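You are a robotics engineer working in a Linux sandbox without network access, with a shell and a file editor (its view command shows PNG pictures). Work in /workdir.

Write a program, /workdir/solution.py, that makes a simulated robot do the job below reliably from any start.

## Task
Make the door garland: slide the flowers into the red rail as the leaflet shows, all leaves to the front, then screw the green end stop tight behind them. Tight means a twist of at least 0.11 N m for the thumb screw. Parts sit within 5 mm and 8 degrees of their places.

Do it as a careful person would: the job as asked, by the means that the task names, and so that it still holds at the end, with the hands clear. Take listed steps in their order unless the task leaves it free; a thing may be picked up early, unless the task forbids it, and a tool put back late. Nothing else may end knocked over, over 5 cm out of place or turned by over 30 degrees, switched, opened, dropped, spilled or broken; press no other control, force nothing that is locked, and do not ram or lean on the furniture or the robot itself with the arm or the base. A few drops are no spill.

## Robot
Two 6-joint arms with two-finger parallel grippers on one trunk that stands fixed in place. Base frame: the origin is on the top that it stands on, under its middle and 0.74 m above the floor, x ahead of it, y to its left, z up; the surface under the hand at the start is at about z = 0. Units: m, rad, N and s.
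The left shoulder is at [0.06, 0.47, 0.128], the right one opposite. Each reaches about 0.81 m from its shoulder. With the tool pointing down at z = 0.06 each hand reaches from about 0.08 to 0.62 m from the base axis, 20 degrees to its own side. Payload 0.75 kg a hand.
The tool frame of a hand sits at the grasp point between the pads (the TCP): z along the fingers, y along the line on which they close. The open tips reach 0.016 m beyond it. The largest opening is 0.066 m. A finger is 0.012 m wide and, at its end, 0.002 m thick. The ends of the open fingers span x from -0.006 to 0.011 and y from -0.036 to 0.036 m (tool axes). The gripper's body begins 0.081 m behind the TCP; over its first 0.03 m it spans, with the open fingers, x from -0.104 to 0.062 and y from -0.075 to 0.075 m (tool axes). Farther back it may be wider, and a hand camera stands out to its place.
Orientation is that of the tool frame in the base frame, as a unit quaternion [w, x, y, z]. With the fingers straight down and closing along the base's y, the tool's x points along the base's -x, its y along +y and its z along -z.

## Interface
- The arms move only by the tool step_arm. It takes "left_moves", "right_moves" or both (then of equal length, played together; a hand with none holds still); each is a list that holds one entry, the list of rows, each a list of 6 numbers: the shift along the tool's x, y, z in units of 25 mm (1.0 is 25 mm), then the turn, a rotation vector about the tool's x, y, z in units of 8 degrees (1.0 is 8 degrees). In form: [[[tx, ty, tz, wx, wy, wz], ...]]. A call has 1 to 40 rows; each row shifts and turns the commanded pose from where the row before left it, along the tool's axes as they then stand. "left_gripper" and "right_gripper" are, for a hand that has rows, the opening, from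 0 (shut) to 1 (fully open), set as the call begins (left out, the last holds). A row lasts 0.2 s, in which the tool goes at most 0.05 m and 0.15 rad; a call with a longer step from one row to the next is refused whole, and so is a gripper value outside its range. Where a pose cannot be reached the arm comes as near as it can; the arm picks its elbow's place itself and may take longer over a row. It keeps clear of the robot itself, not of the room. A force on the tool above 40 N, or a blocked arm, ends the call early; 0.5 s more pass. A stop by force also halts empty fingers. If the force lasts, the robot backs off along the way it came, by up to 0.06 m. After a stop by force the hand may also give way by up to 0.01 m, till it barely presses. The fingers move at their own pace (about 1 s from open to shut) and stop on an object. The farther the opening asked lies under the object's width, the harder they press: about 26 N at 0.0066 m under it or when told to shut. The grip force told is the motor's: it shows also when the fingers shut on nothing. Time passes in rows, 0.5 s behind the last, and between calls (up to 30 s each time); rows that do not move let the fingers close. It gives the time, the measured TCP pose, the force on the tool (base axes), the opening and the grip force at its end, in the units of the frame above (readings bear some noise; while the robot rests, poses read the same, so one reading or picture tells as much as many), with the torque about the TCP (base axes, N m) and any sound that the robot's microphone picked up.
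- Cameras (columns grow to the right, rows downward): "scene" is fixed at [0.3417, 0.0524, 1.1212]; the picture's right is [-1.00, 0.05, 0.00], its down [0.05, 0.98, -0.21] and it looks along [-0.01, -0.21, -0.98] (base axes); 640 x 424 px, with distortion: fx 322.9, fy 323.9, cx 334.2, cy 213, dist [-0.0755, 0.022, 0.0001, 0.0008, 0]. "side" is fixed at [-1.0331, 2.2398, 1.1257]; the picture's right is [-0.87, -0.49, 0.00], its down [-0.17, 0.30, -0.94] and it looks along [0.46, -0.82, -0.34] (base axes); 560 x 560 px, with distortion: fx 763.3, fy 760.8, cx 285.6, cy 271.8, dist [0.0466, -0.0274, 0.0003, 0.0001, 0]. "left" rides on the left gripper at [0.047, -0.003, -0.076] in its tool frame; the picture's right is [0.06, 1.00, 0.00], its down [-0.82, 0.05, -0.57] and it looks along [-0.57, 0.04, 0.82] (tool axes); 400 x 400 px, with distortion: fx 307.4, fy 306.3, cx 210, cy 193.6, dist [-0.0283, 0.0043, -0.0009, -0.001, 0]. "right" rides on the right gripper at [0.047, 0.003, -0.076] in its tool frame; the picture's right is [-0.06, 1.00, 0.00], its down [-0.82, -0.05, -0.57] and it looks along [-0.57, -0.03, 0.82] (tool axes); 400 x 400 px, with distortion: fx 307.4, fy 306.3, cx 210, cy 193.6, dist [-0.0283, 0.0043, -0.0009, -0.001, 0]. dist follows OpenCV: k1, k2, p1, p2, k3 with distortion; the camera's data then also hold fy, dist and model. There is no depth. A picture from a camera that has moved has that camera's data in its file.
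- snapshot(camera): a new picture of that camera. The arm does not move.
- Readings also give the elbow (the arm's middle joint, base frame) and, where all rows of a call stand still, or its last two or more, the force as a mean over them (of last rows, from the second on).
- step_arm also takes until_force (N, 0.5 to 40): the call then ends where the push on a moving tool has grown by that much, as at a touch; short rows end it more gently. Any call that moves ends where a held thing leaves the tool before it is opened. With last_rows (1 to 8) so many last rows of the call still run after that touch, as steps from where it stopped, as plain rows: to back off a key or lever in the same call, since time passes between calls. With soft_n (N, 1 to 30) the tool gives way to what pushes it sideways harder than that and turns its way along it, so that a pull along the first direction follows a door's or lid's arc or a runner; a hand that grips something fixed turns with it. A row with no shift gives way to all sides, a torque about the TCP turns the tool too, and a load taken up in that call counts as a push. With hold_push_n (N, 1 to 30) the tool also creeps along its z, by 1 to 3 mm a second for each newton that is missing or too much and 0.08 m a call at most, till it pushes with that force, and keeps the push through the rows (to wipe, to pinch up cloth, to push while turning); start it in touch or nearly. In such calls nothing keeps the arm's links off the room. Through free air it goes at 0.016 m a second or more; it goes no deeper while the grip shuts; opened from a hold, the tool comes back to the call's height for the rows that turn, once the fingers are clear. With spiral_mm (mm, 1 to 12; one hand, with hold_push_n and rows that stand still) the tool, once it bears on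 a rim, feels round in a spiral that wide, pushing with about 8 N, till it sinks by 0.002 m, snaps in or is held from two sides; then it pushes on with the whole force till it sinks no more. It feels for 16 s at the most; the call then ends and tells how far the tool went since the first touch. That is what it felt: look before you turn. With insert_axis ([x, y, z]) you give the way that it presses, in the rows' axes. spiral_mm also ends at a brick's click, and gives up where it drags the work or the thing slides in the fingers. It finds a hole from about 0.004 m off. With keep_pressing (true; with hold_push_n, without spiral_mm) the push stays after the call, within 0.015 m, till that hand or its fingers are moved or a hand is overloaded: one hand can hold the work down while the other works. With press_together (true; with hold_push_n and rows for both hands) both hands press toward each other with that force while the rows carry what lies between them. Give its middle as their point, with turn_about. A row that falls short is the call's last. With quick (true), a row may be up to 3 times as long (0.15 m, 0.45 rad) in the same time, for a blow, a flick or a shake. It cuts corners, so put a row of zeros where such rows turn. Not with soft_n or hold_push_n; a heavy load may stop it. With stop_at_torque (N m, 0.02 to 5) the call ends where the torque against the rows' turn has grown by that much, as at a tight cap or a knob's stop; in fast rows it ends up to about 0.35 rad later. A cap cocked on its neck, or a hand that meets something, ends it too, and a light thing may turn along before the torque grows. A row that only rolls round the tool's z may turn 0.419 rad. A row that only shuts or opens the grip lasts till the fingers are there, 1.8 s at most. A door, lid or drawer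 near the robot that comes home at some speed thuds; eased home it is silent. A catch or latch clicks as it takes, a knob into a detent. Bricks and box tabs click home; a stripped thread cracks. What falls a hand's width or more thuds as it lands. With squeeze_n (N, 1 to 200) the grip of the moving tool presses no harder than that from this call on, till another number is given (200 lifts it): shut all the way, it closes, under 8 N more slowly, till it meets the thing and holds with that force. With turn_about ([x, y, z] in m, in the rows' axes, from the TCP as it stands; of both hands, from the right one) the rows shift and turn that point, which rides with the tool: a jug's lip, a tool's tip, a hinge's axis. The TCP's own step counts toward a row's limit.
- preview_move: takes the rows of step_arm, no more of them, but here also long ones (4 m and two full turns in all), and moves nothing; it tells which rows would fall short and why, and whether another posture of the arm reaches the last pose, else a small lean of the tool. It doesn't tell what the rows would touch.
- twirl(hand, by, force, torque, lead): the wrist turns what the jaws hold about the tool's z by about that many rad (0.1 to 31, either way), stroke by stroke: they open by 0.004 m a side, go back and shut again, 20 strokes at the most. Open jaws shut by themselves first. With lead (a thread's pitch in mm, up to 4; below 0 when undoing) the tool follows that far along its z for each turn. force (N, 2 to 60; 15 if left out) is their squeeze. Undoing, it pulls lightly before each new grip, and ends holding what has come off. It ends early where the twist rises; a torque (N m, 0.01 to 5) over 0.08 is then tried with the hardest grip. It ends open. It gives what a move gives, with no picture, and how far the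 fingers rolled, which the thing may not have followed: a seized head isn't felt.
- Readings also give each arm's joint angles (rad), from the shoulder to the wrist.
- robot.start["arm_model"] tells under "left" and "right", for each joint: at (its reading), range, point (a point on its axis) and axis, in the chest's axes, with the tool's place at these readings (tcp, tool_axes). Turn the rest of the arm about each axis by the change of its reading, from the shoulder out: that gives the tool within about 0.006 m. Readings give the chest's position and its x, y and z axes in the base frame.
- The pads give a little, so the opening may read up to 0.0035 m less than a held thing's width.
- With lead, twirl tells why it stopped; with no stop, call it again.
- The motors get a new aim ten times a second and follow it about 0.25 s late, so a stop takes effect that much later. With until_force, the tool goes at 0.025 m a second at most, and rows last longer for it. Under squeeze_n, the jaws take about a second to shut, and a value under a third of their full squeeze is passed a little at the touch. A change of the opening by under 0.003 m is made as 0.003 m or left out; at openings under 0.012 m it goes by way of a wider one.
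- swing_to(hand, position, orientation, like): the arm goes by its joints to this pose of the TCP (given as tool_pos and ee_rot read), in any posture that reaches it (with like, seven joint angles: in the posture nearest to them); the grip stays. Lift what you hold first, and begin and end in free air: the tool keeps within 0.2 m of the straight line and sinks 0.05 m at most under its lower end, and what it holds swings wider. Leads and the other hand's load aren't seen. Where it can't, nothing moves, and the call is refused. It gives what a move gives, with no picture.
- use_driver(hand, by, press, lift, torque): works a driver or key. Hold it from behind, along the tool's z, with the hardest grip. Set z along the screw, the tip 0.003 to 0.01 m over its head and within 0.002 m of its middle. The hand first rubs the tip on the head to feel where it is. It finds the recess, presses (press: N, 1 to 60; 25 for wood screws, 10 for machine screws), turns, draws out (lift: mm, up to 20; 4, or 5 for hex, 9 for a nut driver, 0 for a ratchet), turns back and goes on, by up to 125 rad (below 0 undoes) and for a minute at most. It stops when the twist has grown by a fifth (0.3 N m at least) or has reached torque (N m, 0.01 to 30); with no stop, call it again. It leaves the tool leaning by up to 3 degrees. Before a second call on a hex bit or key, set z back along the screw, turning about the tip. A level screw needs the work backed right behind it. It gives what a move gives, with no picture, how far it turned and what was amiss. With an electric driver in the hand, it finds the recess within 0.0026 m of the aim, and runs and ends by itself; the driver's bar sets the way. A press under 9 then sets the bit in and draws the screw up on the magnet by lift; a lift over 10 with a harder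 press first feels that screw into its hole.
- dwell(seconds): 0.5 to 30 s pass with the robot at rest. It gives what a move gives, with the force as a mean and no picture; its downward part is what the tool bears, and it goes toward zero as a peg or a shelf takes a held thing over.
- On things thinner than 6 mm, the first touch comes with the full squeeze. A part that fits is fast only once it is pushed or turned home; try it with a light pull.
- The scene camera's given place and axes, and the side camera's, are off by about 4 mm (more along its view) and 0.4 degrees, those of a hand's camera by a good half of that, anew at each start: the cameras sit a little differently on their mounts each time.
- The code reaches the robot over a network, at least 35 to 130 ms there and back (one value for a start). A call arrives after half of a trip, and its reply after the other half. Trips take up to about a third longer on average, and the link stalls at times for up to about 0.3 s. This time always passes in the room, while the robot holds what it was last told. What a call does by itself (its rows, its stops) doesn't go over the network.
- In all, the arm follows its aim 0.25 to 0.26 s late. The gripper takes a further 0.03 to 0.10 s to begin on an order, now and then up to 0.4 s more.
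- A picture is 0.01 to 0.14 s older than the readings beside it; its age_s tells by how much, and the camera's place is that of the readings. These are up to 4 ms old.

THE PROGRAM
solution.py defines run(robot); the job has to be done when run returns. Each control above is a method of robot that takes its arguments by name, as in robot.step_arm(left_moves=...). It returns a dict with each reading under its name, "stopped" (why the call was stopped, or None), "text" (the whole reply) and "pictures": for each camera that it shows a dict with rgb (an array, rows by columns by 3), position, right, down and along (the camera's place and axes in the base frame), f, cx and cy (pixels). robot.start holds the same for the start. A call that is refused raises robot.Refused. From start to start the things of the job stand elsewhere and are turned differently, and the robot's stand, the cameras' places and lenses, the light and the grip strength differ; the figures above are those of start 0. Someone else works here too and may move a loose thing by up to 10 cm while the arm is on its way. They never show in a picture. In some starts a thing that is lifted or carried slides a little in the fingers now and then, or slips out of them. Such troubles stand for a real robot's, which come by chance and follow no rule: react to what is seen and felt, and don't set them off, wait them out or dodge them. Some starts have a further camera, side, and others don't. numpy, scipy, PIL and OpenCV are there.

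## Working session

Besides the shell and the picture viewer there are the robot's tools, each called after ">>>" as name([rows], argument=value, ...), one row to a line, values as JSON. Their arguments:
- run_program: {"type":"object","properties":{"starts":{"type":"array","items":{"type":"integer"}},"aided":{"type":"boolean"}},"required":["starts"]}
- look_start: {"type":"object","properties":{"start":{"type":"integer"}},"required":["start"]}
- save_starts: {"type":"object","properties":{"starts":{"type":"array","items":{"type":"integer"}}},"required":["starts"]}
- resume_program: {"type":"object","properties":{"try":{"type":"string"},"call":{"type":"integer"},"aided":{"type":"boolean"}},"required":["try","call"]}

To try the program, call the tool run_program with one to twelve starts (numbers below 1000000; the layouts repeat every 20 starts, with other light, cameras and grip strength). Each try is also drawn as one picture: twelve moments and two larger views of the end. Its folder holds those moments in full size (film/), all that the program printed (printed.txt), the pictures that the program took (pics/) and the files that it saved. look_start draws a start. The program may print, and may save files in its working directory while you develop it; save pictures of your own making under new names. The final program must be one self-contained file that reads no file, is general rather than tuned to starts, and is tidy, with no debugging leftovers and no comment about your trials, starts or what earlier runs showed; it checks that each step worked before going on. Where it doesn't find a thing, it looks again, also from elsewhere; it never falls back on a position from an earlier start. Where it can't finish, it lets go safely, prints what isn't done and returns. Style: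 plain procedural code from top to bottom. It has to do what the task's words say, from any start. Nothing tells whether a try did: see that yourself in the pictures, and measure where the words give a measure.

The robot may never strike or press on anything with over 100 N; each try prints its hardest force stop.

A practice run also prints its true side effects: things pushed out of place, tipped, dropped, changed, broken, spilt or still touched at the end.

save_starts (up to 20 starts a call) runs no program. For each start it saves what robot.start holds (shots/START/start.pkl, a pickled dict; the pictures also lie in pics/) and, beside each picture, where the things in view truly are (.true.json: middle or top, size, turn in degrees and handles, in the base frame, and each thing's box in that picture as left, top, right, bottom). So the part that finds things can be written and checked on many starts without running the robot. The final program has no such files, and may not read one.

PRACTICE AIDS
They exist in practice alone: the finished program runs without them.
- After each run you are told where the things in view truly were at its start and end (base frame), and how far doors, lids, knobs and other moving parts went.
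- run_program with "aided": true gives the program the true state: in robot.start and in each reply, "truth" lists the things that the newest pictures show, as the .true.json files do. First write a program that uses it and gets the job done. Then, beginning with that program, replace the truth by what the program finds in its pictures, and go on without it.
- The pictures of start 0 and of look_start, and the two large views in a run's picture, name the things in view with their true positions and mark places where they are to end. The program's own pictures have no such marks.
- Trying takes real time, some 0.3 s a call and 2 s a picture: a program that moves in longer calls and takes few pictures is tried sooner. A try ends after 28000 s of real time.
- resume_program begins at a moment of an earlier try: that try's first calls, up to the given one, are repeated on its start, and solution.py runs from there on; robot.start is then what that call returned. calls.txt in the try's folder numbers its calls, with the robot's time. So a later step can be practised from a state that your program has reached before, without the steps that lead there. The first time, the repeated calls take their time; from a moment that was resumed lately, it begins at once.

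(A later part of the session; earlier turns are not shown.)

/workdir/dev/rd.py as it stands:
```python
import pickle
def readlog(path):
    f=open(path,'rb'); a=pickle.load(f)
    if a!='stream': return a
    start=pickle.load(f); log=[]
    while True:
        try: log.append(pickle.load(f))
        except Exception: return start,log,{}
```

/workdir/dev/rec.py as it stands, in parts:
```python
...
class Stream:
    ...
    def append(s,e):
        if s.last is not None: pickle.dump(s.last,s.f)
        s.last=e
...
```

>>> run_program(starts=[14,15,16,17,18,37,24,40], aided=true)

```text
start 14: the program ran to its end; ended at 1131 s after 649 calls; force stops 0; side effects: none; picture: runs/017_start14/film.png
truly, at the start (base frame, m): marigold slider middle [0.205, -0.113, 0.029], turned -124.0 degrees; jasmine slider middle [0.451, 0.298, 0.028], turned -13.0 degrees; marigold slider middle [0.389, -0.122, 0.029], turned 173.0 degrees; jasmine slider middle [0.204, -0.212, 0.016], turned 115.0 degrees; rose slider middle [0.433, 0.191, 0.029], turned 101.0 degrees; jasmine slider middle [0.467, -0.167, 0.028], turned -172.0 degrees; marigold slider middle [0.304, -0.431, 0.017], turned -14.0 degrees; jasmine slider middle [0.436, 0.071, 0.028], turned 38.0 degrees; marigold slider middle [0.465, -0.399, 0.017], turned 37.0 degrees; end stop middle [0.263, -0.298, 0.02], turned -82.0 degrees; thumb screw middle [0.333, -0.308, 0.04], turned 90.0 degrees; garland rail middle [0.324, 0.012, 0.019], turned -90.0 degrees; door garland board middle [0.353, -0.028, 0.017], turned -90.0 degrees; door garland leaflet middle [0.609, -0.056, 0.133], turned -92.0 degrees
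truly, at the end (base frame, m): marigold slider middle [0.285, 0.183, 0.035], turned -90.0 degrees; jasmine slider middle [0.318, -0.08, 0.034], turned -90.0 degrees; marigold slider middle [0.284, -0.043, 0.035], turned -90.0 degrees; jasmine slider middle [0.317, 0.146, 0.034], turned 90.0 degrees; rose slider middle [0.285, 0.033, 0.035], turned -90.0 degrees; jasmine slider middle [0.317, 0.07, 0.034], turned 90.0 degrees; marigold slider middle [0.285, 0.108, 0.035], turned -90.0 degrees; jasmine slider middle [0.318, -0.005, 0.034], turned 90.0 degrees; marigold slider middle [0.285, -0.119, 0.035], turned -88.0 degrees; end stop middle [0.318, -0.161, 0.025], turned -90.0 degrees; thumb screw middle [0.317, -0.161, 0.039], turned 70.0 degrees; silk kerchief middle [0.362, 0.459, 0.026], its own corners [[0.254, 0.44, 0.064], [0.275, 0.555, 0.0], [0.502, 0.421, 0.001], [0.413, 0.335, 0.036]], 27% lying open; garland rail middle [0.324, 0.013, 0.019], turned -90.0 degrees; red tape gun middle [0.361, 0.663, 0.029], turned 2.0 degrees; door garland board middle [0.353, -0.027, 0.017], turned -90.0 degrees
The garland is made and its screw is tight.

start 15: the program ran to its end; ended at 1198 s after 682 calls; force stops 0; side effects: none; picture: runs/017_start15/film.png
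truly, at the start (base frame, m): marigold slider middle [0.235, -0.039, 0.029], turned -53.0 degrees; jasmine slider middle [0.528, 0.291, 0.016], turned 64.0 degrees; marigold slider middle [0.404, -0.042, 0.029], turned -177.0 degrees; jasmine slider middle [0.489, -0.382, 0.016], turned -128.0 degrees; rose slider middle [0.375, 0.267, 0.029], turned -88.0 degrees; jasmine slider middle [0.468, 0.213, 0.028], turned 85.0 degrees; marigold slider middle [0.422, -0.182, 0.029], turned 20.0 degrees; jasmine slider middle [0.423, 0.079, 0.028], turned -68.0 degrees; marigold slider middle [0.401, -0.389, 0.017], turned 81.0 degrees; end stop middle [0.263, -0.298, 0.02], turned -82.0 degrees; thumb screw middle [0.333, -0.308, 0.04], turned 90.0 degrees; garland rail middle [0.324, 0.012, 0.019], turned -90.0 degrees; door garland board middle [0.353, -0.028, 0.017], turned -90.0 degrees; door garland leaflet middle [0.626, -0.042, 0.133], turned -90.0 degrees
truly, at the end (base frame, m): marigold slider middle [0.285, 0.183, 0.035], turned -90.0 degrees; jasmine slider middle [0.318, -0.08, 0.034], turned -90.0 degrees; marigold slider middle [0.285, -0.043, 0.035], turned -90.0 degrees; jasmine slider middle [0.318, 0.145, 0.034], turned 90.0 degrees; rose slider middle [0.285, 0.033, 0.035], turned -90.0 degrees; jasmine slider middle [0.318, -0.005, 0.034], turned -90.0 degrees; marigold slider middle [0.285, 0.108, 0.035], turned -90.0 degrees; jasmine slider middle [0.318, 0.07, 0.034], turned 90.0 degrees; marigold slider middle [0.285, -0.118, 0.035], turned -90.0 degrees; end stop middle [0.319, -0.161, 0.025], turned -90.0 degrees; thumb screw middle [0.318, -0.161, 0.039], turned 82.0 degrees; silk kerchief middle [0.362, 0.459, 0.026], its own corners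 [[0.254, 0.44, 0.064], [0.275, 0.555, 0.0], [0.502, 0.421, 0.001], [0.413, 0.335, 0.036]], 27% lying open; red tape gun middle [0.361, 0.663, 0.029], turned 2.0 degrees; garland rail middle [0.324, 0.013, 0.019], turned -90.0 degrees; door garland board middle [0.353, -0.027, 0.017], turned -90.0 degrees
The garland is made and its screw is tight.

start 16: the program ran to its end; ended at 1195 s after 678 calls; force stops 0; side effects: none; picture: runs/017_start16/film.png
truly, at the start (base frame, m): marigold slider middle [0.552, -0.337, 0.017], turned 32.0 degrees; jasmine slider middle [0.505, 0.283, 0.016], turned 115.0 degrees; marigold slider middle [0.191, -0.122, 0.02], turned -89.0 degrees; jasmine slider middle [0.439, -0.342, 0.028], turned -111.0 degrees; rose slider middle [0.435, 0.001, 0.029], turned 58.0 degrees; jasmine slider middle [0.26, -0.185, 0.028], turned -120.0 degrees; marigold slider middle [0.19, -0.345, 0.017], turned 39.0 degrees; jasmine slider middle [0.469, -0.221, 0.028], turned -7.0 degrees; marigold slider middle [0.422, -0.098, 0.029], turned -90.0 degrees; end stop middle [0.263, -0.298, 0.02], turned -82.0 degrees; thumb screw middle [0.333, -0.308, 0.04], turned 90.0 degrees; garland rail middle [0.324, 0.012, 0.019], turned -90.0 degrees; door garland board middle [0.353, -0.028, 0.017], turned -90.0 degrees; door garland leaflet middle [0.618, -0.044, 0.133], turned -86.0 degrees
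truly, at the end (base frame, m): marigold slider middle [0.286, -0.119, 0.035], turned -88.0 degrees; jasmine slider middle [0.318, -0.08, 0.034], turned -90.0 degrees; marigold slider middle [0.286, -0.043, 0.035], turned -90.0 degrees; jasmine slider middle [0.318, 0.07, 0.034], turned -90.0 degrees; rose slider middle [0.285, 0.033, 0.035], turned -90.0 degrees; jasmine slider middle [0.319, 0.145, 0.034], turned 90.0 degrees; marigold slider middle [0.285, 0.108, 0.035], turned -90.0 degrees; jasmine slider middle [0.318, -0.005, 0.034], turned 90.0 degrees; marigold slider middle [0.285, 0.183, 0.035], turned -90.0 degrees; end stop middle [0.318, -0.161, 0.025], turned 89.0 degrees; thumb screw middle [0.318, -0.161, 0.039], turned 97.0 degrees; silk kerchief middle [0.362, 0.459, 0.026], its own corners [[0.254, 0.44, 0.064], [0.275, 0.555, 0.0], [0.502, 0.421, 0.001], [0.413, 0.335, 0.036]], 27% lying open; garland rail middle [0.325, 0.013, 0.019], turned -90.0 degrees; red tape gun middle [0.361, 0.663, 0.029], turned 2.0 degrees
Looking again, since a thing is no longer where it was
The garland is made and its screw is tight.

start 17: the program ran to its end; ended at 1152 s after 628 calls; force stops 0; side effects: none; picture: runs/017_start17/film.png
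truly, at the start (base frame, m): marigold slider middle [0.177, -0.138, 0.029], turned -11.0 degrees; jasmine slider middle [0.416, 0.211, 0.028], turned -109.0 degrees; marigold slider middle [0.385, 0.047, 0.029], turned 99.0 degrees; jasmine slider middle [0.278, -0.389, 0.016], turned 105.0 degrees; rose slider middle [0.342, 0.184, 0.029], turned 9.0 degrees; jasmine slider middle [0.325, -0.253, 0.028], turned 77.0 degrees; marigold slider middle [0.463, -0.323, 0.018], turned -78.0 degrees; jasmine slider middle [0.405, -0.179, 0.028], turned -149.0 degrees; marigold slider middle [0.384, -0.099, 0.029], turned 111.0 degrees; end stop middle [0.202, -0.31, 0.02], turned 148.0 degrees; thumb screw middle [0.283, -0.308, 0.04], turned 90.0 degrees; garland rail middle [0.274, 0.012, 0.019], turned -90.0 degrees; door garland board middle [0.303, -0.028, 0.017], turned -90.0 degrees; door garland leaflet middle [0.562, -0.025, 0.133], turned -86.0 degrees; silk kerchief middle [0.312, 0.459, 0.026], its own corners [[0.204, 0.44, 0.064], [0.225, 0.555, 0.0], [0.452, 0.421, 0.001], [0.363, 0.335, 0.036]], 27% lying open
truly, at the end (base frame, m): marigold slider middle [0.236, 0.183, 0.035], turned -90.0 degrees; jasmine slider middle [0.268, -0.081, 0.034], turned 90.0 degrees; marigold slider middle [0.235, -0.043, 0.035], turned -90.0 degrees; jasmine slider middle [0.269, 0.145, 0.034], turned -90.0 degrees; rose slider middle [0.235, 0.032, 0.035], turned -90.0 degrees; jasmine slider middle [0.268, 0.07, 0.034], turned -90.0 degrees; marigold slider middle [0.236, 0.108, 0.035], turned -90.0 degrees; jasmine slider middle [0.268, -0.005, 0.034], turned 90.0 degrees; marigold slider middle [0.235, -0.118, 0.035], turned -90.0 degrees; end stop middle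 [0.267, -0.162, 0.025], turned -91.0 degrees; thumb screw middle [0.267, -0.162, 0.039], turned 60.0 degrees; silk kerchief middle [0.312, 0.459, 0.026], its own corners [[0.204, 0.44, 0.064], [0.225, 0.555, 0.0], [0.452, 0.421, 0.001], [0.363, 0.335, 0.036]], 27% lying open; red tape gun middle [0.311, 0.663, 0.029], turned 2.0 degrees; garland rail middle [0.274, 0.013, 0.019], turned -90.0 degrees; door garland board middle [0.303, -0.028, 0.017], turned -90.0 degrees
The garland is made and its screw is tight.

start 18: the program ran to its end; ended at 1352 s after 782 calls; force stops 0; side effects: none; picture: runs/017_start18/film.png
truly, at the start (base frame, m): marigold slider middle [0.188, -0.18, 0.02], turned -103.0 degrees; jasmine slider middle [0.391, 0.319, 0.014], turned 178.0 degrees; marigold slider middle [0.43, 0.011, 0.029], turned -102.0 degrees; jasmine slider middle [0.529, -0.308, 0.016], turned 33.0 degrees; rose slider middle [0.428, 0.135, 0.029], turned 17.0 degrees; jasmine slider middle [0.376, -0.438, 0.016], turned -55.0 degrees; marigold slider middle [0.422, -0.238, 0.029], turned -90.0 degrees; jasmine slider middle [0.507, 0.23, 0.014], turned 83.0 degrees; marigold slider middle [0.422, -0.098, 0.029], turned -90.0 degrees; end stop middle [0.248, -0.28, 0.02], turned 155.0 degrees; thumb screw middle [0.322, -0.259, 0.025], turned -95.0 degrees; garland rail middle [0.324, 0.012, 0.019], turned -90.0 degrees; door garland board middle [0.353, -0.028, 0.017], turned -90.0 degrees; door garland leaflet middle [0.615, -0.019, 0.133], turned -94.0 degrees
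truly, at the end (base frame, m): marigold slider middle [0.285, 0.182, 0.035], turned -90.0 degrees; jasmine slider middle [0.318, -0.006, 0.034], turned -90.0 degrees; marigold slider middle [0.285, -0.044, 0.035], turned -89.0 degrees; jasmine slider middle [0.317, 0.144, 0.034], turned -90.0 degrees; rose slider middle [0.284, 0.031, 0.035], turned -90.0 degrees; jasmine slider middle [0.318, 0.069, 0.034], turned -90.0 degrees; marigold slider middle [0.285, 0.107, 0.035], turned -90.0 degrees; jasmine slider middle [0.317, -0.081, 0.034], turned -89.0 degrees; marigold slider middle [0.285, -0.119, 0.035], turned -90.0 degrees; end stop middle [0.318, -0.162, 0.025], turned 90.0 degrees; thumb screw middle [0.317, -0.162, 0.039], turned 113.0 degrees; silk kerchief middle [0.362, 0.459, 0.025], its own corners [[0.255, 0.44, 0.064], [0.275, 0.555, 0.0], [0.503, 0.421, 0.002], [0.404, 0.332, 0.036]], 28% lying open; red tape gun middle [0.361, 0.663, 0.029], turned 2.0 degrees; garland rail middle [0.324, 0.012, 0.019], turned -90.0 degrees; door garland board middle [0.353, -0.028, 0.017], turned -90.0 degrees
Looking again, since a thing is no longer where it was
The garland is made and its screw is tight.

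start 37: the program ran to its end; ended at 1125 s after 650 calls; force stops 0; side effects: none; picture: runs/017_start37/film.png
truly, at the start (base frame, m): marigold slider middle [0.177, -0.138, 0.029], turned -11.0 degrees; jasmine slider middle [0.416, 0.211, 0.028], turned -109.0 degrees; marigold slider middle [0.385, 0.047, 0.029], turned 99.0 degrees; jasmine slider middle [0.278, -0.389, 0.016], turned 105.0 degrees; rose slider middle [0.342, 0.184, 0.029], turned 9.0 degrees; jasmine slider middle [0.325, -0.253, 0.028], turned 77.0 degrees; marigold slider middle [0.463, -0.323, 0.018], turned -78.0 degrees; jasmine slider middle [0.405, -0.179, 0.028], turned -149.0 degrees; marigold slider middle [0.384, -0.099, 0.029], turned 111.0 degrees; end stop middle [0.202, -0.31, 0.02], turned 148.0 degrees; thumb screw middle [0.283, -0.308, 0.04], turned 90.0 degrees; garland rail middle [0.274, 0.012, 0.019], turned -90.0 degrees; door garland board middle [0.303, -0.028, 0.017], turned -90.0 degrees; door garland leaflet middle [0.562, -0.025, 0.133], turned -86.0 degrees
truly, at the end (base frame, m): marigold slider middle [0.235, 0.183, 0.035], turned -90.0 degrees; jasmine slider middle [0.268, -0.081, 0.034], turned 90.0 degrees; marigold slider middle [0.235, -0.043, 0.035], turned -90.0 degrees; jasmine slider middle [0.268, 0.145, 0.034], turned -90.0 degrees; rose slider middle [0.236, 0.032, 0.035], turned -90.0 degrees; jasmine slider middle [0.268, 0.07, 0.034], turned -90.0 degrees; marigold slider middle [0.236, 0.107, 0.035], turned -90.0 degrees; jasmine slider middle [0.269, -0.005, 0.034], turned 90.0 degrees; marigold slider middle [0.235, -0.118, 0.035], turned -90.0 degrees; end stop middle [0.268, -0.161, 0.025], turned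 90.0 degrees; thumb screw middle [0.268, -0.162, 0.039], turned 72.0 degrees; silk kerchief middle [0.312, 0.459, 0.026], its own corners [[0.204, 0.44, 0.064], [0.225, 0.555, 0.0], [0.452, 0.421, 0.001], [0.363, 0.335, 0.036]], 27% lying open; red tape gun middle [0.311, 0.663, 0.029], turned 2.0 degrees; garland rail middle [0.275, 0.013, 0.019], turned -90.0 degrees; door garland board middle [0.303, -0.027, 0.017], turned -90.0 degrees
The garland is made and its screw is tight.

start 24: the program ran to its end; ended at 1468 s after 841 calls; force stops 0; side effects: none; picture: runs/017_start24/film.png
truly, at the start (base frame, m): marigold slider middle [0.454, -0.039, 0.029], turned 16.0 degrees; jasmine slider middle [0.443, 0.289, 0.028], turned -32.0 degrees; marigold slider middle [0.398, 0.086, 0.029], turned 171.0 degrees; jasmine slider middle [0.508, -0.324, 0.014], turned 48.0 degrees; rose slider middle [0.43, 0.189, 0.029], turned -80.0 degrees; jasmine slider middle [0.247, -0.029, 0.028], turned 153.0 degrees; marigold slider middle [0.422, -0.238, 0.029], turned -90.0 degrees; jasmine slider middle [0.531, 0.315, 0.016], turned 6.0 degrees; marigold slider middle [0.222, -0.16, 0.029], turned -4.0 degrees; end stop middle [0.286, -0.286, 0.02], turned -100.0 degrees; thumb screw middle [0.333, -0.308, 0.04], turned 90.0 degrees; garland rail middle [0.324, 0.012, 0.019], turned -90.0 degrees; door garland board middle [0.353, -0.028, 0.017], turned -90.0 degrees; door garland leaflet middle [0.621, -0.045, 0.133], turned -93.0 degrees; silk kerchief middle [0.363, 0.459, 0.026], its own corners [[0.255, 0.44, 0.064], [0.275, 0.555, 0.0], [0.503, 0.421, 0.001], [0.413, 0.335, 0.036]], 27% lying open
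truly, at the end (base frame, m): marigold slider middle [0.286, -0.118, 0.035], turned -89.0 degrees; jasmine slider middle [0.319, 0.07, 0.034], turned -90.0 degrees; marigold slider middle [0.286, -0.043, 0.035], turned -89.0 degrees; jasmine slider middle [0.319, -0.08, 0.034], turned -89.0 degrees; rose slider middle [0.286, 0.032, 0.035], turned -89.0 degrees; jasmine slider middle [0.319, 0.146, 0.034], turned 90.0 degrees; marigold slider middle [0.286, 0.108, 0.035], turned -90.0 degrees; jasmine slider middle [0.318, -0.005, 0.034], turned 91.0 degrees; marigold slider middle [0.286, 0.183, 0.035], turned -90.0 degrees; end stop middle [0.318, -0.162, 0.025], turned -90.0 degrees; thumb screw middle [0.318, -0.161, 0.039], turned 80.0 degrees; silk kerchief middle [0.363, 0.459, 0.026], its own corners [[0.255, 0.44, 0.064], [0.275, 0.555, 0.0], [0.503, 0.421, 0.001], [0.413, 0.335, 0.036]], 27% lying open; red tape gun middle [0.362, 0.663, 0.029], turned 2.0 degrees; garland rail middle [0.325, 0.013, 0.019], turned -90.0 degrees; door garland board middle [0.353, -0.027, 0.017], turned -90.0 degrees
Looking again, since a thing is no longer where it was
Looking again, since no hand can take the jasmine
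The garland is made and its screw is tight.

start 40: the program ran to its end; ended at 1203 s after 730 calls; force stops 0; side effects: none; picture: runs/017_start40/film.png
truly, at the start (base frame, m): marigold slider middle [0.176, -0.293, 0.017], turned -148.0 degrees; jasmine slider middle [0.506, 0.307, 0.014], turned 132.0 degrees; marigold slider middle [0.422, 0.042, 0.029], turned -90.0 degrees; jasmine slider middle [0.443, -0.117, 0.028], turned -91.0 degrees; rose slider middle [0.422, 0.182, 0.029], turned -90.0 degrees; jasmine slider middle [0.247, -0.039, 0.028], turned -91.0 degrees; marigold slider middle [0.457, -0.415, 0.017], turned -7.0 degrees; jasmine slider middle [0.462, 0.1, 0.028], turned -55.0 degrees; marigold slider middle [0.38, -0.126, 0.029], turned -1.0 degrees; end stop middle [0.263, -0.298, 0.02], turned -82.0 degrees; thumb screw middle [0.34, -0.278, 0.025], turned 151.0 degrees; red tape gun middle [0.361, 0.663, 0.029], turned 2.0 degrees; silk kerchief middle [0.362, 0.459, 0.026], its own corners [[0.254, 0.44, 0.064], [0.275, 0.555, 0.0], [0.502, 0.421, 0.001], [0.413, 0.335, 0.036]], 27% lying open; brown carton right top flap middle [0.42, 0.864, 0.004], turned to -0.0 degrees (shut 90.0, open 0.0); brown carton back top flap middle [0.424, 0.894, 0.011], turned to 0.0 degrees (shut 90.0, open 0.0); brown carton back wall middle [0.343, 0.894, 0.011], turned to 178.0 degrees (shut 90.0, open 0.0)
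truly, at the end (base frame, m): marigold slider middle [0.285, 0.181, 0.035], turned -89.0 degrees; jasmine slider middle [0.318, -0.083, 0.034], turned -90.0 degrees; marigold slider middle [0.285, -0.045, 0.035], turned -90.0 degrees; jasmine slider middle [0.318, 0.068, 0.034], turned -90.0 degrees; rose slider middle [0.285, 0.03, 0.035], turned -90.0 degrees; jasmine slider middle [0.317, 0.143, 0.034], turned 90.0 degrees; marigold slider middle [0.285, 0.105, 0.035], turned -90.0 degrees; jasmine slider middle [0.318, -0.007, 0.034], turned 90.0 degrees; marigold slider middle [0.285, -0.122, 0.035], turned -90.0 degrees; end stop middle [0.318, -0.161, 0.025], turned -90.0 degrees; thumb screw middle [0.318, -0.161, 0.039], turned 66.0 degrees; silk kerchief middle [0.362, 0.459, 0.026], its own corners [[0.254, 0.44, 0.064], [0.275, 0.555, 0.0], [0.502, 0.421, 0.001], [0.413, 0.335, 0.036]], 27% lying open; red tape gun middle [0.361, 0.663, 0.029], turned 2.0 degrees; garland rail middle [0.324, 0.013, 0.019], turned -90.0 degrees; door garland board middle [0.353, -0.027, 0.017], turned -90.0 degrees
truly, parts that move: brown carton right top flap turns from 90 (shut) to 0 (open) degrees: -0 at the start, -0 to -0 on the way, -0 at the end; brown carton back top flap turns from 90 (shut) to 0 (open) degrees: 0 at the start, 0 to 0 on the way, 0 at the end; brown carton back wall turns from 90 (shut) to 0 (open) degrees: 178 at the start, 178 to 178 on the way, 178 at the end
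Looking again, since a thing is no longer where it was
The garland is made and its screw is tight.
```

```bash
cd /workdir && mkdir -p bak/017 && cp src/*.py bak/017/ && python dev/sm.py 017
```

```text
017_start14 649 31:rO 66:RAIL0.49[0,0,0] 67:rW 116:rail q0.52 f0.61 g226 117:rY 161:rWb5 203:lR> 230:board5.0 232:board2 far=0.001 232:rR 278:rWb25 327:rY 373:lW> 395:board4.8 397:board2 far=0.001 397:rW 443:rOt10b-5 453:rOt22b10 488:RAIL0.33[0,0,0] 489:rG 515:rSb-30 527:RAIL0.36[0,0,0] 529:RAIL0.37[0,0,0] stop0.91y-1 536:touch[-0.7,-0.7,-5.0] 546:RAIL0.48[0,0,0]
017_start15 682 31:rO 81:rW 133:rY 174:rWb30> 195:board5.4 197:board2 far=0.0 197:rW 243:lR> 268:rR 315:lW> 339:rW 385:rY 434:lW> 458:rW 503:rO 535:RAIL0.40[0,0,0] 536:rG 561:rSb-30 571:RAIL0.00[0,0,0] stop0.70y0 581:touch[0.0,-0.6,-4.1] 591:RAIL0.00[0,0,0]
017_start16 678 31:rYt14> 54:rW> 56:!!a thing is no longer where it was 87:rO 137:rW 176:rYt4 219:rW 264:rRb-10 312:rW 360:rY 405:lW> 427:rW 479:rOb15 517:RAIL0.34[0,0,0] 518:rG 546:rSb-30 stop0.82y0 570:touch[-0.1,-0.5,-1.3] stop0.82y0 581:touch[-0.1,1.2,-4.0] 589:RAIL0.46[0,0,0]
017_start17 628 31:rO 75:RAIL0.43[0,0,0] 76:rW 117:rYb10 160:rW 201:lR> 222:rR 269:rWb-15 316:rYb10 366:lWb10> 389:rW 432:rO 470:RAIL0.36[1,0,0] 471:rG 492:rSb-30 stop0.83y-1 516:touch[0.8,0.1,-3.5] 523:RAIL0.41[0,0,0]
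017_start18 782 31:rOt16 73:rWb15 123:rYb-5 155:!!a thing is no longer where it was 186:rail q0.65 f0.11 g14935 205:rWt103b-70> 218:load0.50[0,0,0,2,-1,0] 236:rW 277:lR> 306:rR 355:lWt74b-45> 383:rW 432:rYb-20 482:lWt76b80> 498:load0.64[-1,0,0,1,1,-2] 512:rWt75b45> 534:rW 582:rOb10 615:RAIL0.39[0,0,0] 616:rG 644:rSt91b-55 658:RAIL0.00[0,0,0] 663:RAIL0.00[0,0,0] stop0.81y-0 673:touch[0.1,0.0,-5.2]
017_start24 841 31:rW> 33:!!a thing is no longer where it was 64:rW> 88:rO 134:rW 178:rY 226:lW> 247:rW 296:lR> 322:rR 368:lW> 394:rW 445:rYb25 461:load0.80[-3,0,0,-3,-8,-6] 471:rY 518:!!no hand can take the jasmine 549:rWt89b-50> 558:rWt89b40> 567:rWt89b-75 591:rW 637:rOb15 674:RAIL0.40[0,0,0] 675:rGb25 704:rSb-30 stop0.88y-0 724:touch[0.4,1.2,-0.1] stop0.89y-1 735:touch[-0.3,0.7,-3.8]
017_start37 650 31:rO 78:RAIL0.43[0,0,0] 79:rW 124:rail q0.54 f0.54 g233 125:rYb10 174:rW 214:lR> 241:rR 284:rWb15 331:rYb10 380:lW> 403:rW 450:rO 487:RAIL0.38[0,0,0] 488:rG 517:rSb-30 stop0.84y-2 545:touch[-0.9,0.5,-4.5]
017_start40 730 31:rW> 48:rO 93:RAIL0.45[0,0,0] 94:rW 141:rY 180:rW 225:lR> 246:rR 249:!!a thing is no longer where it was 280:rR 330:rail q0.94 f0.38 g2095 331:lW> 358:rW 402:rYb25 444:lWt77b-40> 459:load0.49[0,0,0,0,-2,0] 467:rW 510:rO 543:RAIL0.32[0,0,0] 544:rG 571:rSt90b-50 584:RAIL0.00[0,0,0] 588:RAIL0.29[0,0,0] stop0.80y1 596:touch[-0.4,0.6,-5.3] 603:rSt5b-30 stop0.78y-3 623:touch[0.1,1.7,-3.8]
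```

View /workdir/runs/017_start40/film.png

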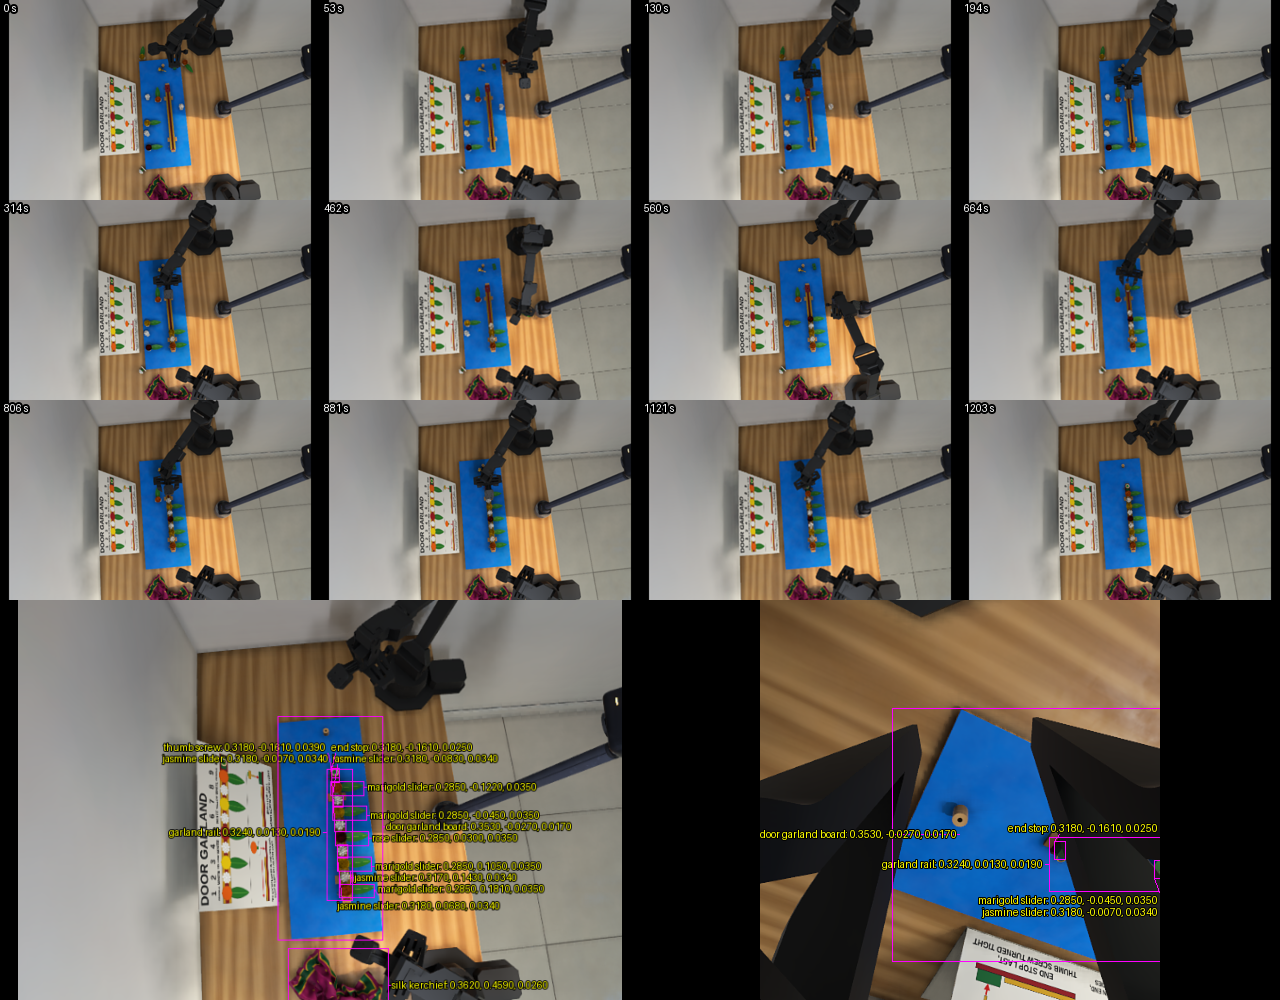

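```bash
cd /workdir && cat > dev/g1.py <<'EOF'
# flower place along the rail: measured against truth
exec(open('/workdir/dev/rd.py').read())
import glob,os,sys,numpy as np
for d in sorted(sum((glob.glob(f'/workdir/runs/{a}*') for a in sys.argv[1:]),[])):
    _,log,_=readlog(d+'/log.pkl'); last=None; out=[]; rail=None
    for e in log:
        if e['call']=='snapshot':
            last=e; r=[t for t in e['out']['truth'] if t['name']=='garland rail']
            if r: rail=r[0]['centre']
        if e.get('tag')=='inrail' and e['q']>.5 and e['found']>.35 and abs(e['at'][1]-e['end'])<.012:
            y0=rail[1]-.17425
            T=[t['centre'][1]-y0 for t in last['out']['truth'] if 'slider' in t['name'] and abs(t['centre'][0]-rail[0]+.022)<.025]
            t=min(T,key=lambda y:abs(y-e['at'][1])) if T else np.nan
            out.append(f"{round((.345-e['end'])/.038)}:{(e['at'][1]-e['end'])*1e3:.1f}({(t-e['end'])*1e3:.0f})")
    print(os.path.basename(d)[3:],*out)
EOF
python dev/g1.py 017 016
```

```text
_start10 0:0.1(-1) 1:-0.4(-1) 2:1.8(0) 3:0.3(0) 4:1.4(-2) 5:0.5(1) 6:3.1(1) 7:1.0(1) 8:2.8(1)
_start11 0:1.7(-1) 1:-0.3(0) 2:1.8(0) 3:0.1(0) 4:2.4(0) 5:1.7(1) 6:3.3(1) 7:1.6(2) 8:2.6(0)
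_start12 0:1.2(0) 1:-0.3(0) 2:2.1(0) 3:0.5(0) 4:2.2(-1) 5:1.6(1) 6:3.2(2) 7:0.8(1) 8:3.2(1)
_start13 0:1.7(-1) 1:-0.5(-1) 2:1.8(0) 3:0.3(0) 4:1.9(0) 5:0.9(1) 6:3.2(1) 7:0.8(0) 8:3.3(2)
_start2 0:1.8(-1) 1:-0.2(0) 2:2.2(0) 3:0.6(0) 4:2.8(0) 5:1.6(1) 6:3.8(1) 7:2.1(2) 8:3.9(2)
_start3 0:1.1(-1) 1:-0.4(0) 2:2.2(0) 3:1.0(1) 4:2.2(1) 5:1.7(1) 6:2.7(0) 7:1.8(2) 8:3.4(1)
_start7 0:1.3(0) 1:-0.5(-1) 2:2.1(0) 3:0.6(0) 4:2.1(0) 5:1.5(1) 6:3.2(1) 7:1.8(2) 8:3.4(0)
_start9 0:1.6(-1) 1:-0.4(-1) 2:1.9(0) 3:0.4(0) 4:2.1(-1) 5:1.6(1) 6:3.3(1) 7:0.9(1) 8:4.2(2)
_start14 0:2.0(0) 1:0.5(-1) 2:2.3(0) 3:1.0(0) 4:3.3(0) 5:1.5(0) 6:3.2(0) 7:2.6(2) 8:2.9(0)
_start15 0:1.4(-1) 1:0.2(-1) 2:2.3(-1) 3:0.7(0) 4:2.6(0) 5:1.7(1) 6:3.5(1) 7:1.6(1) 8:2.7(2)
_start16 0:1.8(-1) 1:-0.4(0) 2:2.4(0) 3:0.5(0) 4:2.9(1) 5:1.5(1) 6:3.1(1) 7:1.4(2) 8:2.8(0)
_start17 0:2.0(-1) 1:0.1(0) 2:2.7(0) 3:1.3(1) 4:2.3(-1) 5:2.0(2) 6:3.6(2) 7:2.2(2) 8:3.4(3)
_start18 0:1.9(-1) 1:-0.1(-1) 2:2.4(0) 3:0.9(0) 4:2.9(0) 5:1.8(1) 6:2.4(-1) 7:1.4(2) 8:3.3(2)
_start24 0:1.9(-1) 1:-0.3(0) 2:1.8(0) 3:0.2(1) 4:2.4(0) 5:0.7(1) 6:2.6(0) 7:-0.2(1) 8:2.5(2)
_start37 0:1.6(-1) 1:-0.0(-1) 2:1.5(0) 3:0.2(0) 4:1.8(-1) 5:1.5(1) 6:2.9(1) 7:2.3(2) 8:2.7(2)
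_start40 0:1.9(-1) 1:-0.5(0) 2:1.7(0) 3:0.6(1) 4:2.6(1) 5:1.4(2) 6:2.6(0) 7:2.3(2) 8:2.8(2)
```

```bash
cd /workdir && python dev/lv.py 017_start40 text 584 626 | cut -c1-190; python dev/lv.py 017_start40 range 584 628
```

```text
584 snap right
   # load {'q': 0.8104, 'change': [-0.5, 0.4, 1.1, -0.0, 0.0, -0.1]}
   # rail {'found': 0.0, 'at': [0.0, 0.0, 0.0, 0.0, 0.0, 0.0]}
585 step r 3 [0.3151, -0.1525, 0.0937] 0.0236 19.2 [1.9, 5.3, 5.2]  
586 step r 2 [0.3154, -0.1523, 0.0896] 0.0236 18.7 [1.1, 3.8, 4.0]  
587 step r 2 [0.3151, -0.1519, 0.0886] 0.0236 18.4 [0.0, -0.2, 4.2]  
   # settle {'calls': 2, 'miss': [-0.2, 0.5, 2.1, -0.2, -0.2, 0.0]}
588 snap right
   # load {'q': 0.809, 'change': [-0.0, -0.0, 0.0, 0.0, 0.7, 0.0]}
   # rail {'found': 0.2857, 'at': [0.0, 0.0001, -0.0, 0.0, -0.0, -0.0]}
589 snap right
   # stop {'q': 0.7984, 'gain': 307.6218, 'at': [0.0005, 0.001, 0.0059], 'tilt': 0.0001}
590 step r 2 [0.3156, -0.1495, 0.0857] 0.0236 18.4 [-5.7, -14.3, -0.3]  
591 step r 2 [0.3157, -0.1493, 0.082] 0.0236 19.5 [-7.9, -18.0, 0.1]  
592 step r 2 [0.3157, -0.1493, 0.082] 0.0236 18.8 [-5.0, -11.2, 1.2]  
593 step r 2 [0.3149, -0.1503, 0.0831] 0.0236 19.1 [-6.1, -18.6, 0.9]  
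594 step r 2 [0.3154, -0.1498, 0.0821] 0.0236 18.2 [-8.4, -15.1, 1.8]  
   # settle {'calls': 4, 'miss': [0.0, 0.2, 1.2, 0.5, -0.2, 0.3]}
595 step r 2 [0.3151, -0.1491, 0.0759] 0.0236 19.2 [-1.5, -2.4, 3.2]  
596 snap right
   # touch {'depth': 0.0053, 'off': [-0.0004, 0.0006, -0.0053]}
597 step r 2 [0.3148, -0.1508, 0.0729] 0.0236 18.8 [8.3, 17.9, -3.7]  
   # settle {'calls': 0, 'miss': [-0.2, -0.0, -2.5, 0.2, 0.1, 0.0]}
598 step r 3 [0.3152, -0.1504, 0.0665] 0.0236 19.5 [2.6, 4.9, 4.7]  
599 step r 4 gripper=0.673 [0.3151, -0.1507, 0.0663] 0.0446 0.0 [2.3, 5.4, 5.7]  
600 step r 4 [0.3103, -0.1319, 0.0827] 0.0446 0.1 [-7.6, -20.9, 0.4]  
601 step r 3 gripper=1.0 [0.3072, -0.1177, 0.0943] 0.0655 0.1 [-7.9, -22.2, -2.1]  
602 snap right
   # rail {'found': 0.6667, 'at': [0.0002, 0.0, 0.0, -0.0, 0.0, 0.0]}
603 snap scene
   # board {'far': 0.0011, 'found': 0.8951}
   # take {'hand': 'right', 'kind': 8, 'at': [0.322, -0.171, 0.019], 'tilt': 5, 'b': -30, 'w': 0.0244, 'to': [0.32, -0.166, 0.018]}
604 step r 40 gripper=1.0 [0.3156, -0.182, 0.1151] 0.0655 0.1 [10.2, 10.7, 1.5]  
605 step r 1 [0.3155, -0.182, 0.115] 0.0655 0.0 [10.4, 10.2, -0.2]  
606 snap right
607 step r 4 gripper=0.673 [0.3173, -0.1691, 0.0848] 0.0448 0.0 [2.5, 0.6, 7.2]  
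608 step r 2 [0.3172, -0.1691, 0.0828] 0.0448 0.0 [-3.0, -2.5, 3.1]  
609 step r 2 [0.3178, -0.1673, 0.0836] 0.0448 0.1 [-2.0, -1.3, 5.0]  
   # settle {'calls': 2, 'miss': [0.8, -0.0, -1.3, -0.1, -0.1, -0.2]}
610 step r 3 [0.3212, -0.1644, 0.073] 0.0448 0.0 [-0.7, -1.7, 4.8]  
611 step r 2 [0.3199, -0.1626, 0.0711] 0.0448 0.0 [-0.3, -1.9, 5.2]  
   # settle {'calls': 1, 'miss': [0.2, 0.1, 0.3, -0.2, -0.4, 0.1]}
612 step r 8 gripper=0.0 ueeze_n=20 [0.3198, -0.1615, 0.0713] 0.0238 20.1 [-1.2, -0.6, 3.2]  
613 step r 4 [0.3216, -0.1598, 0.0944] 0.0238 19.5 [-1.3, -0.7, -9.1]  
614 step r 8 [0.3177, -0.1641, 0.1081] 0.0238 19.9 [1.9, 1.6, 6.0]  
615 snap right
   # load {'q': 0.82, 'change': [0.6, 0.1, 0.4, 0.7, 1.6, -1.0]}
   # rail {'found': 0.8409, 'at': [0.0004, 0.0005, 0.0, 0.0, 0.0, -0.0005]}
616 step r 3 [0.3177, -0.1633, 0.0984] 0.0238 20.2 [2.0, 1.7, 6.7]  
   # settle {'calls': 0, 'miss': [0.2, 0.5, -3.2, 0.1, -0.2, -0.1]}
617 snap right
   # load {'q': 0.7634, 'change': [0.0, 0.0, 0.0, -0.1, 0.4, -0.0]}
   # rail {'found': 0.6222, 'at': [0.0002, 0.0005, 0.0, 0.0, 0.0, -0.0003]}
618 snap right
   # stop {'q': 0.781, 'gain': 547.5977, 'at': [0.0008, -0.0027, 0.0059], 'tilt': 0.0001}
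619 step r 3 [0.3177, -0.165, 0.0902] 0.0238 19.8 [1.1, 2.0, 6.9]  
620 step r 2 [0.3188, -0.1663, 0.0891] 0.0238 19.7 [-0.3, 0.3, 3.9]  
621 step r 2 [0.3185, -0.1655, 0.0887] 0.0238 19.8 [-0.8, -0.2, 4.3]  
   # settle {'calls': 2, 'miss': [-0.3, -0.1, -0.6, 0.2, 0.1, 0.0]}
622 step r 3 [0.3186, -0.1646, 0.0819] 0.0238 19.4 [1.2, 2.5, 6.7]  
623 snap right
   # touch {'depth': 0.0038, 'off': [0.0001, 0.0017, -0.0038]}
624 step r 2 [0.3184, -0.1634, 0.077] 0.0238 19.8 [3.2, 0.6, 4.8]  
625 step r 2 [0.3181, -0.1632, 0.0751] 0.0238 19.4 [1.4, -1.3, 4.5]  
626 step r 2 [0.3175, -0.1636, 0.0737] 0.0238 19.6 [3.0, 1.5, 7.0]  
[584, 588, 589, 596, 602, 606, 615, 617, 618, 623]
```

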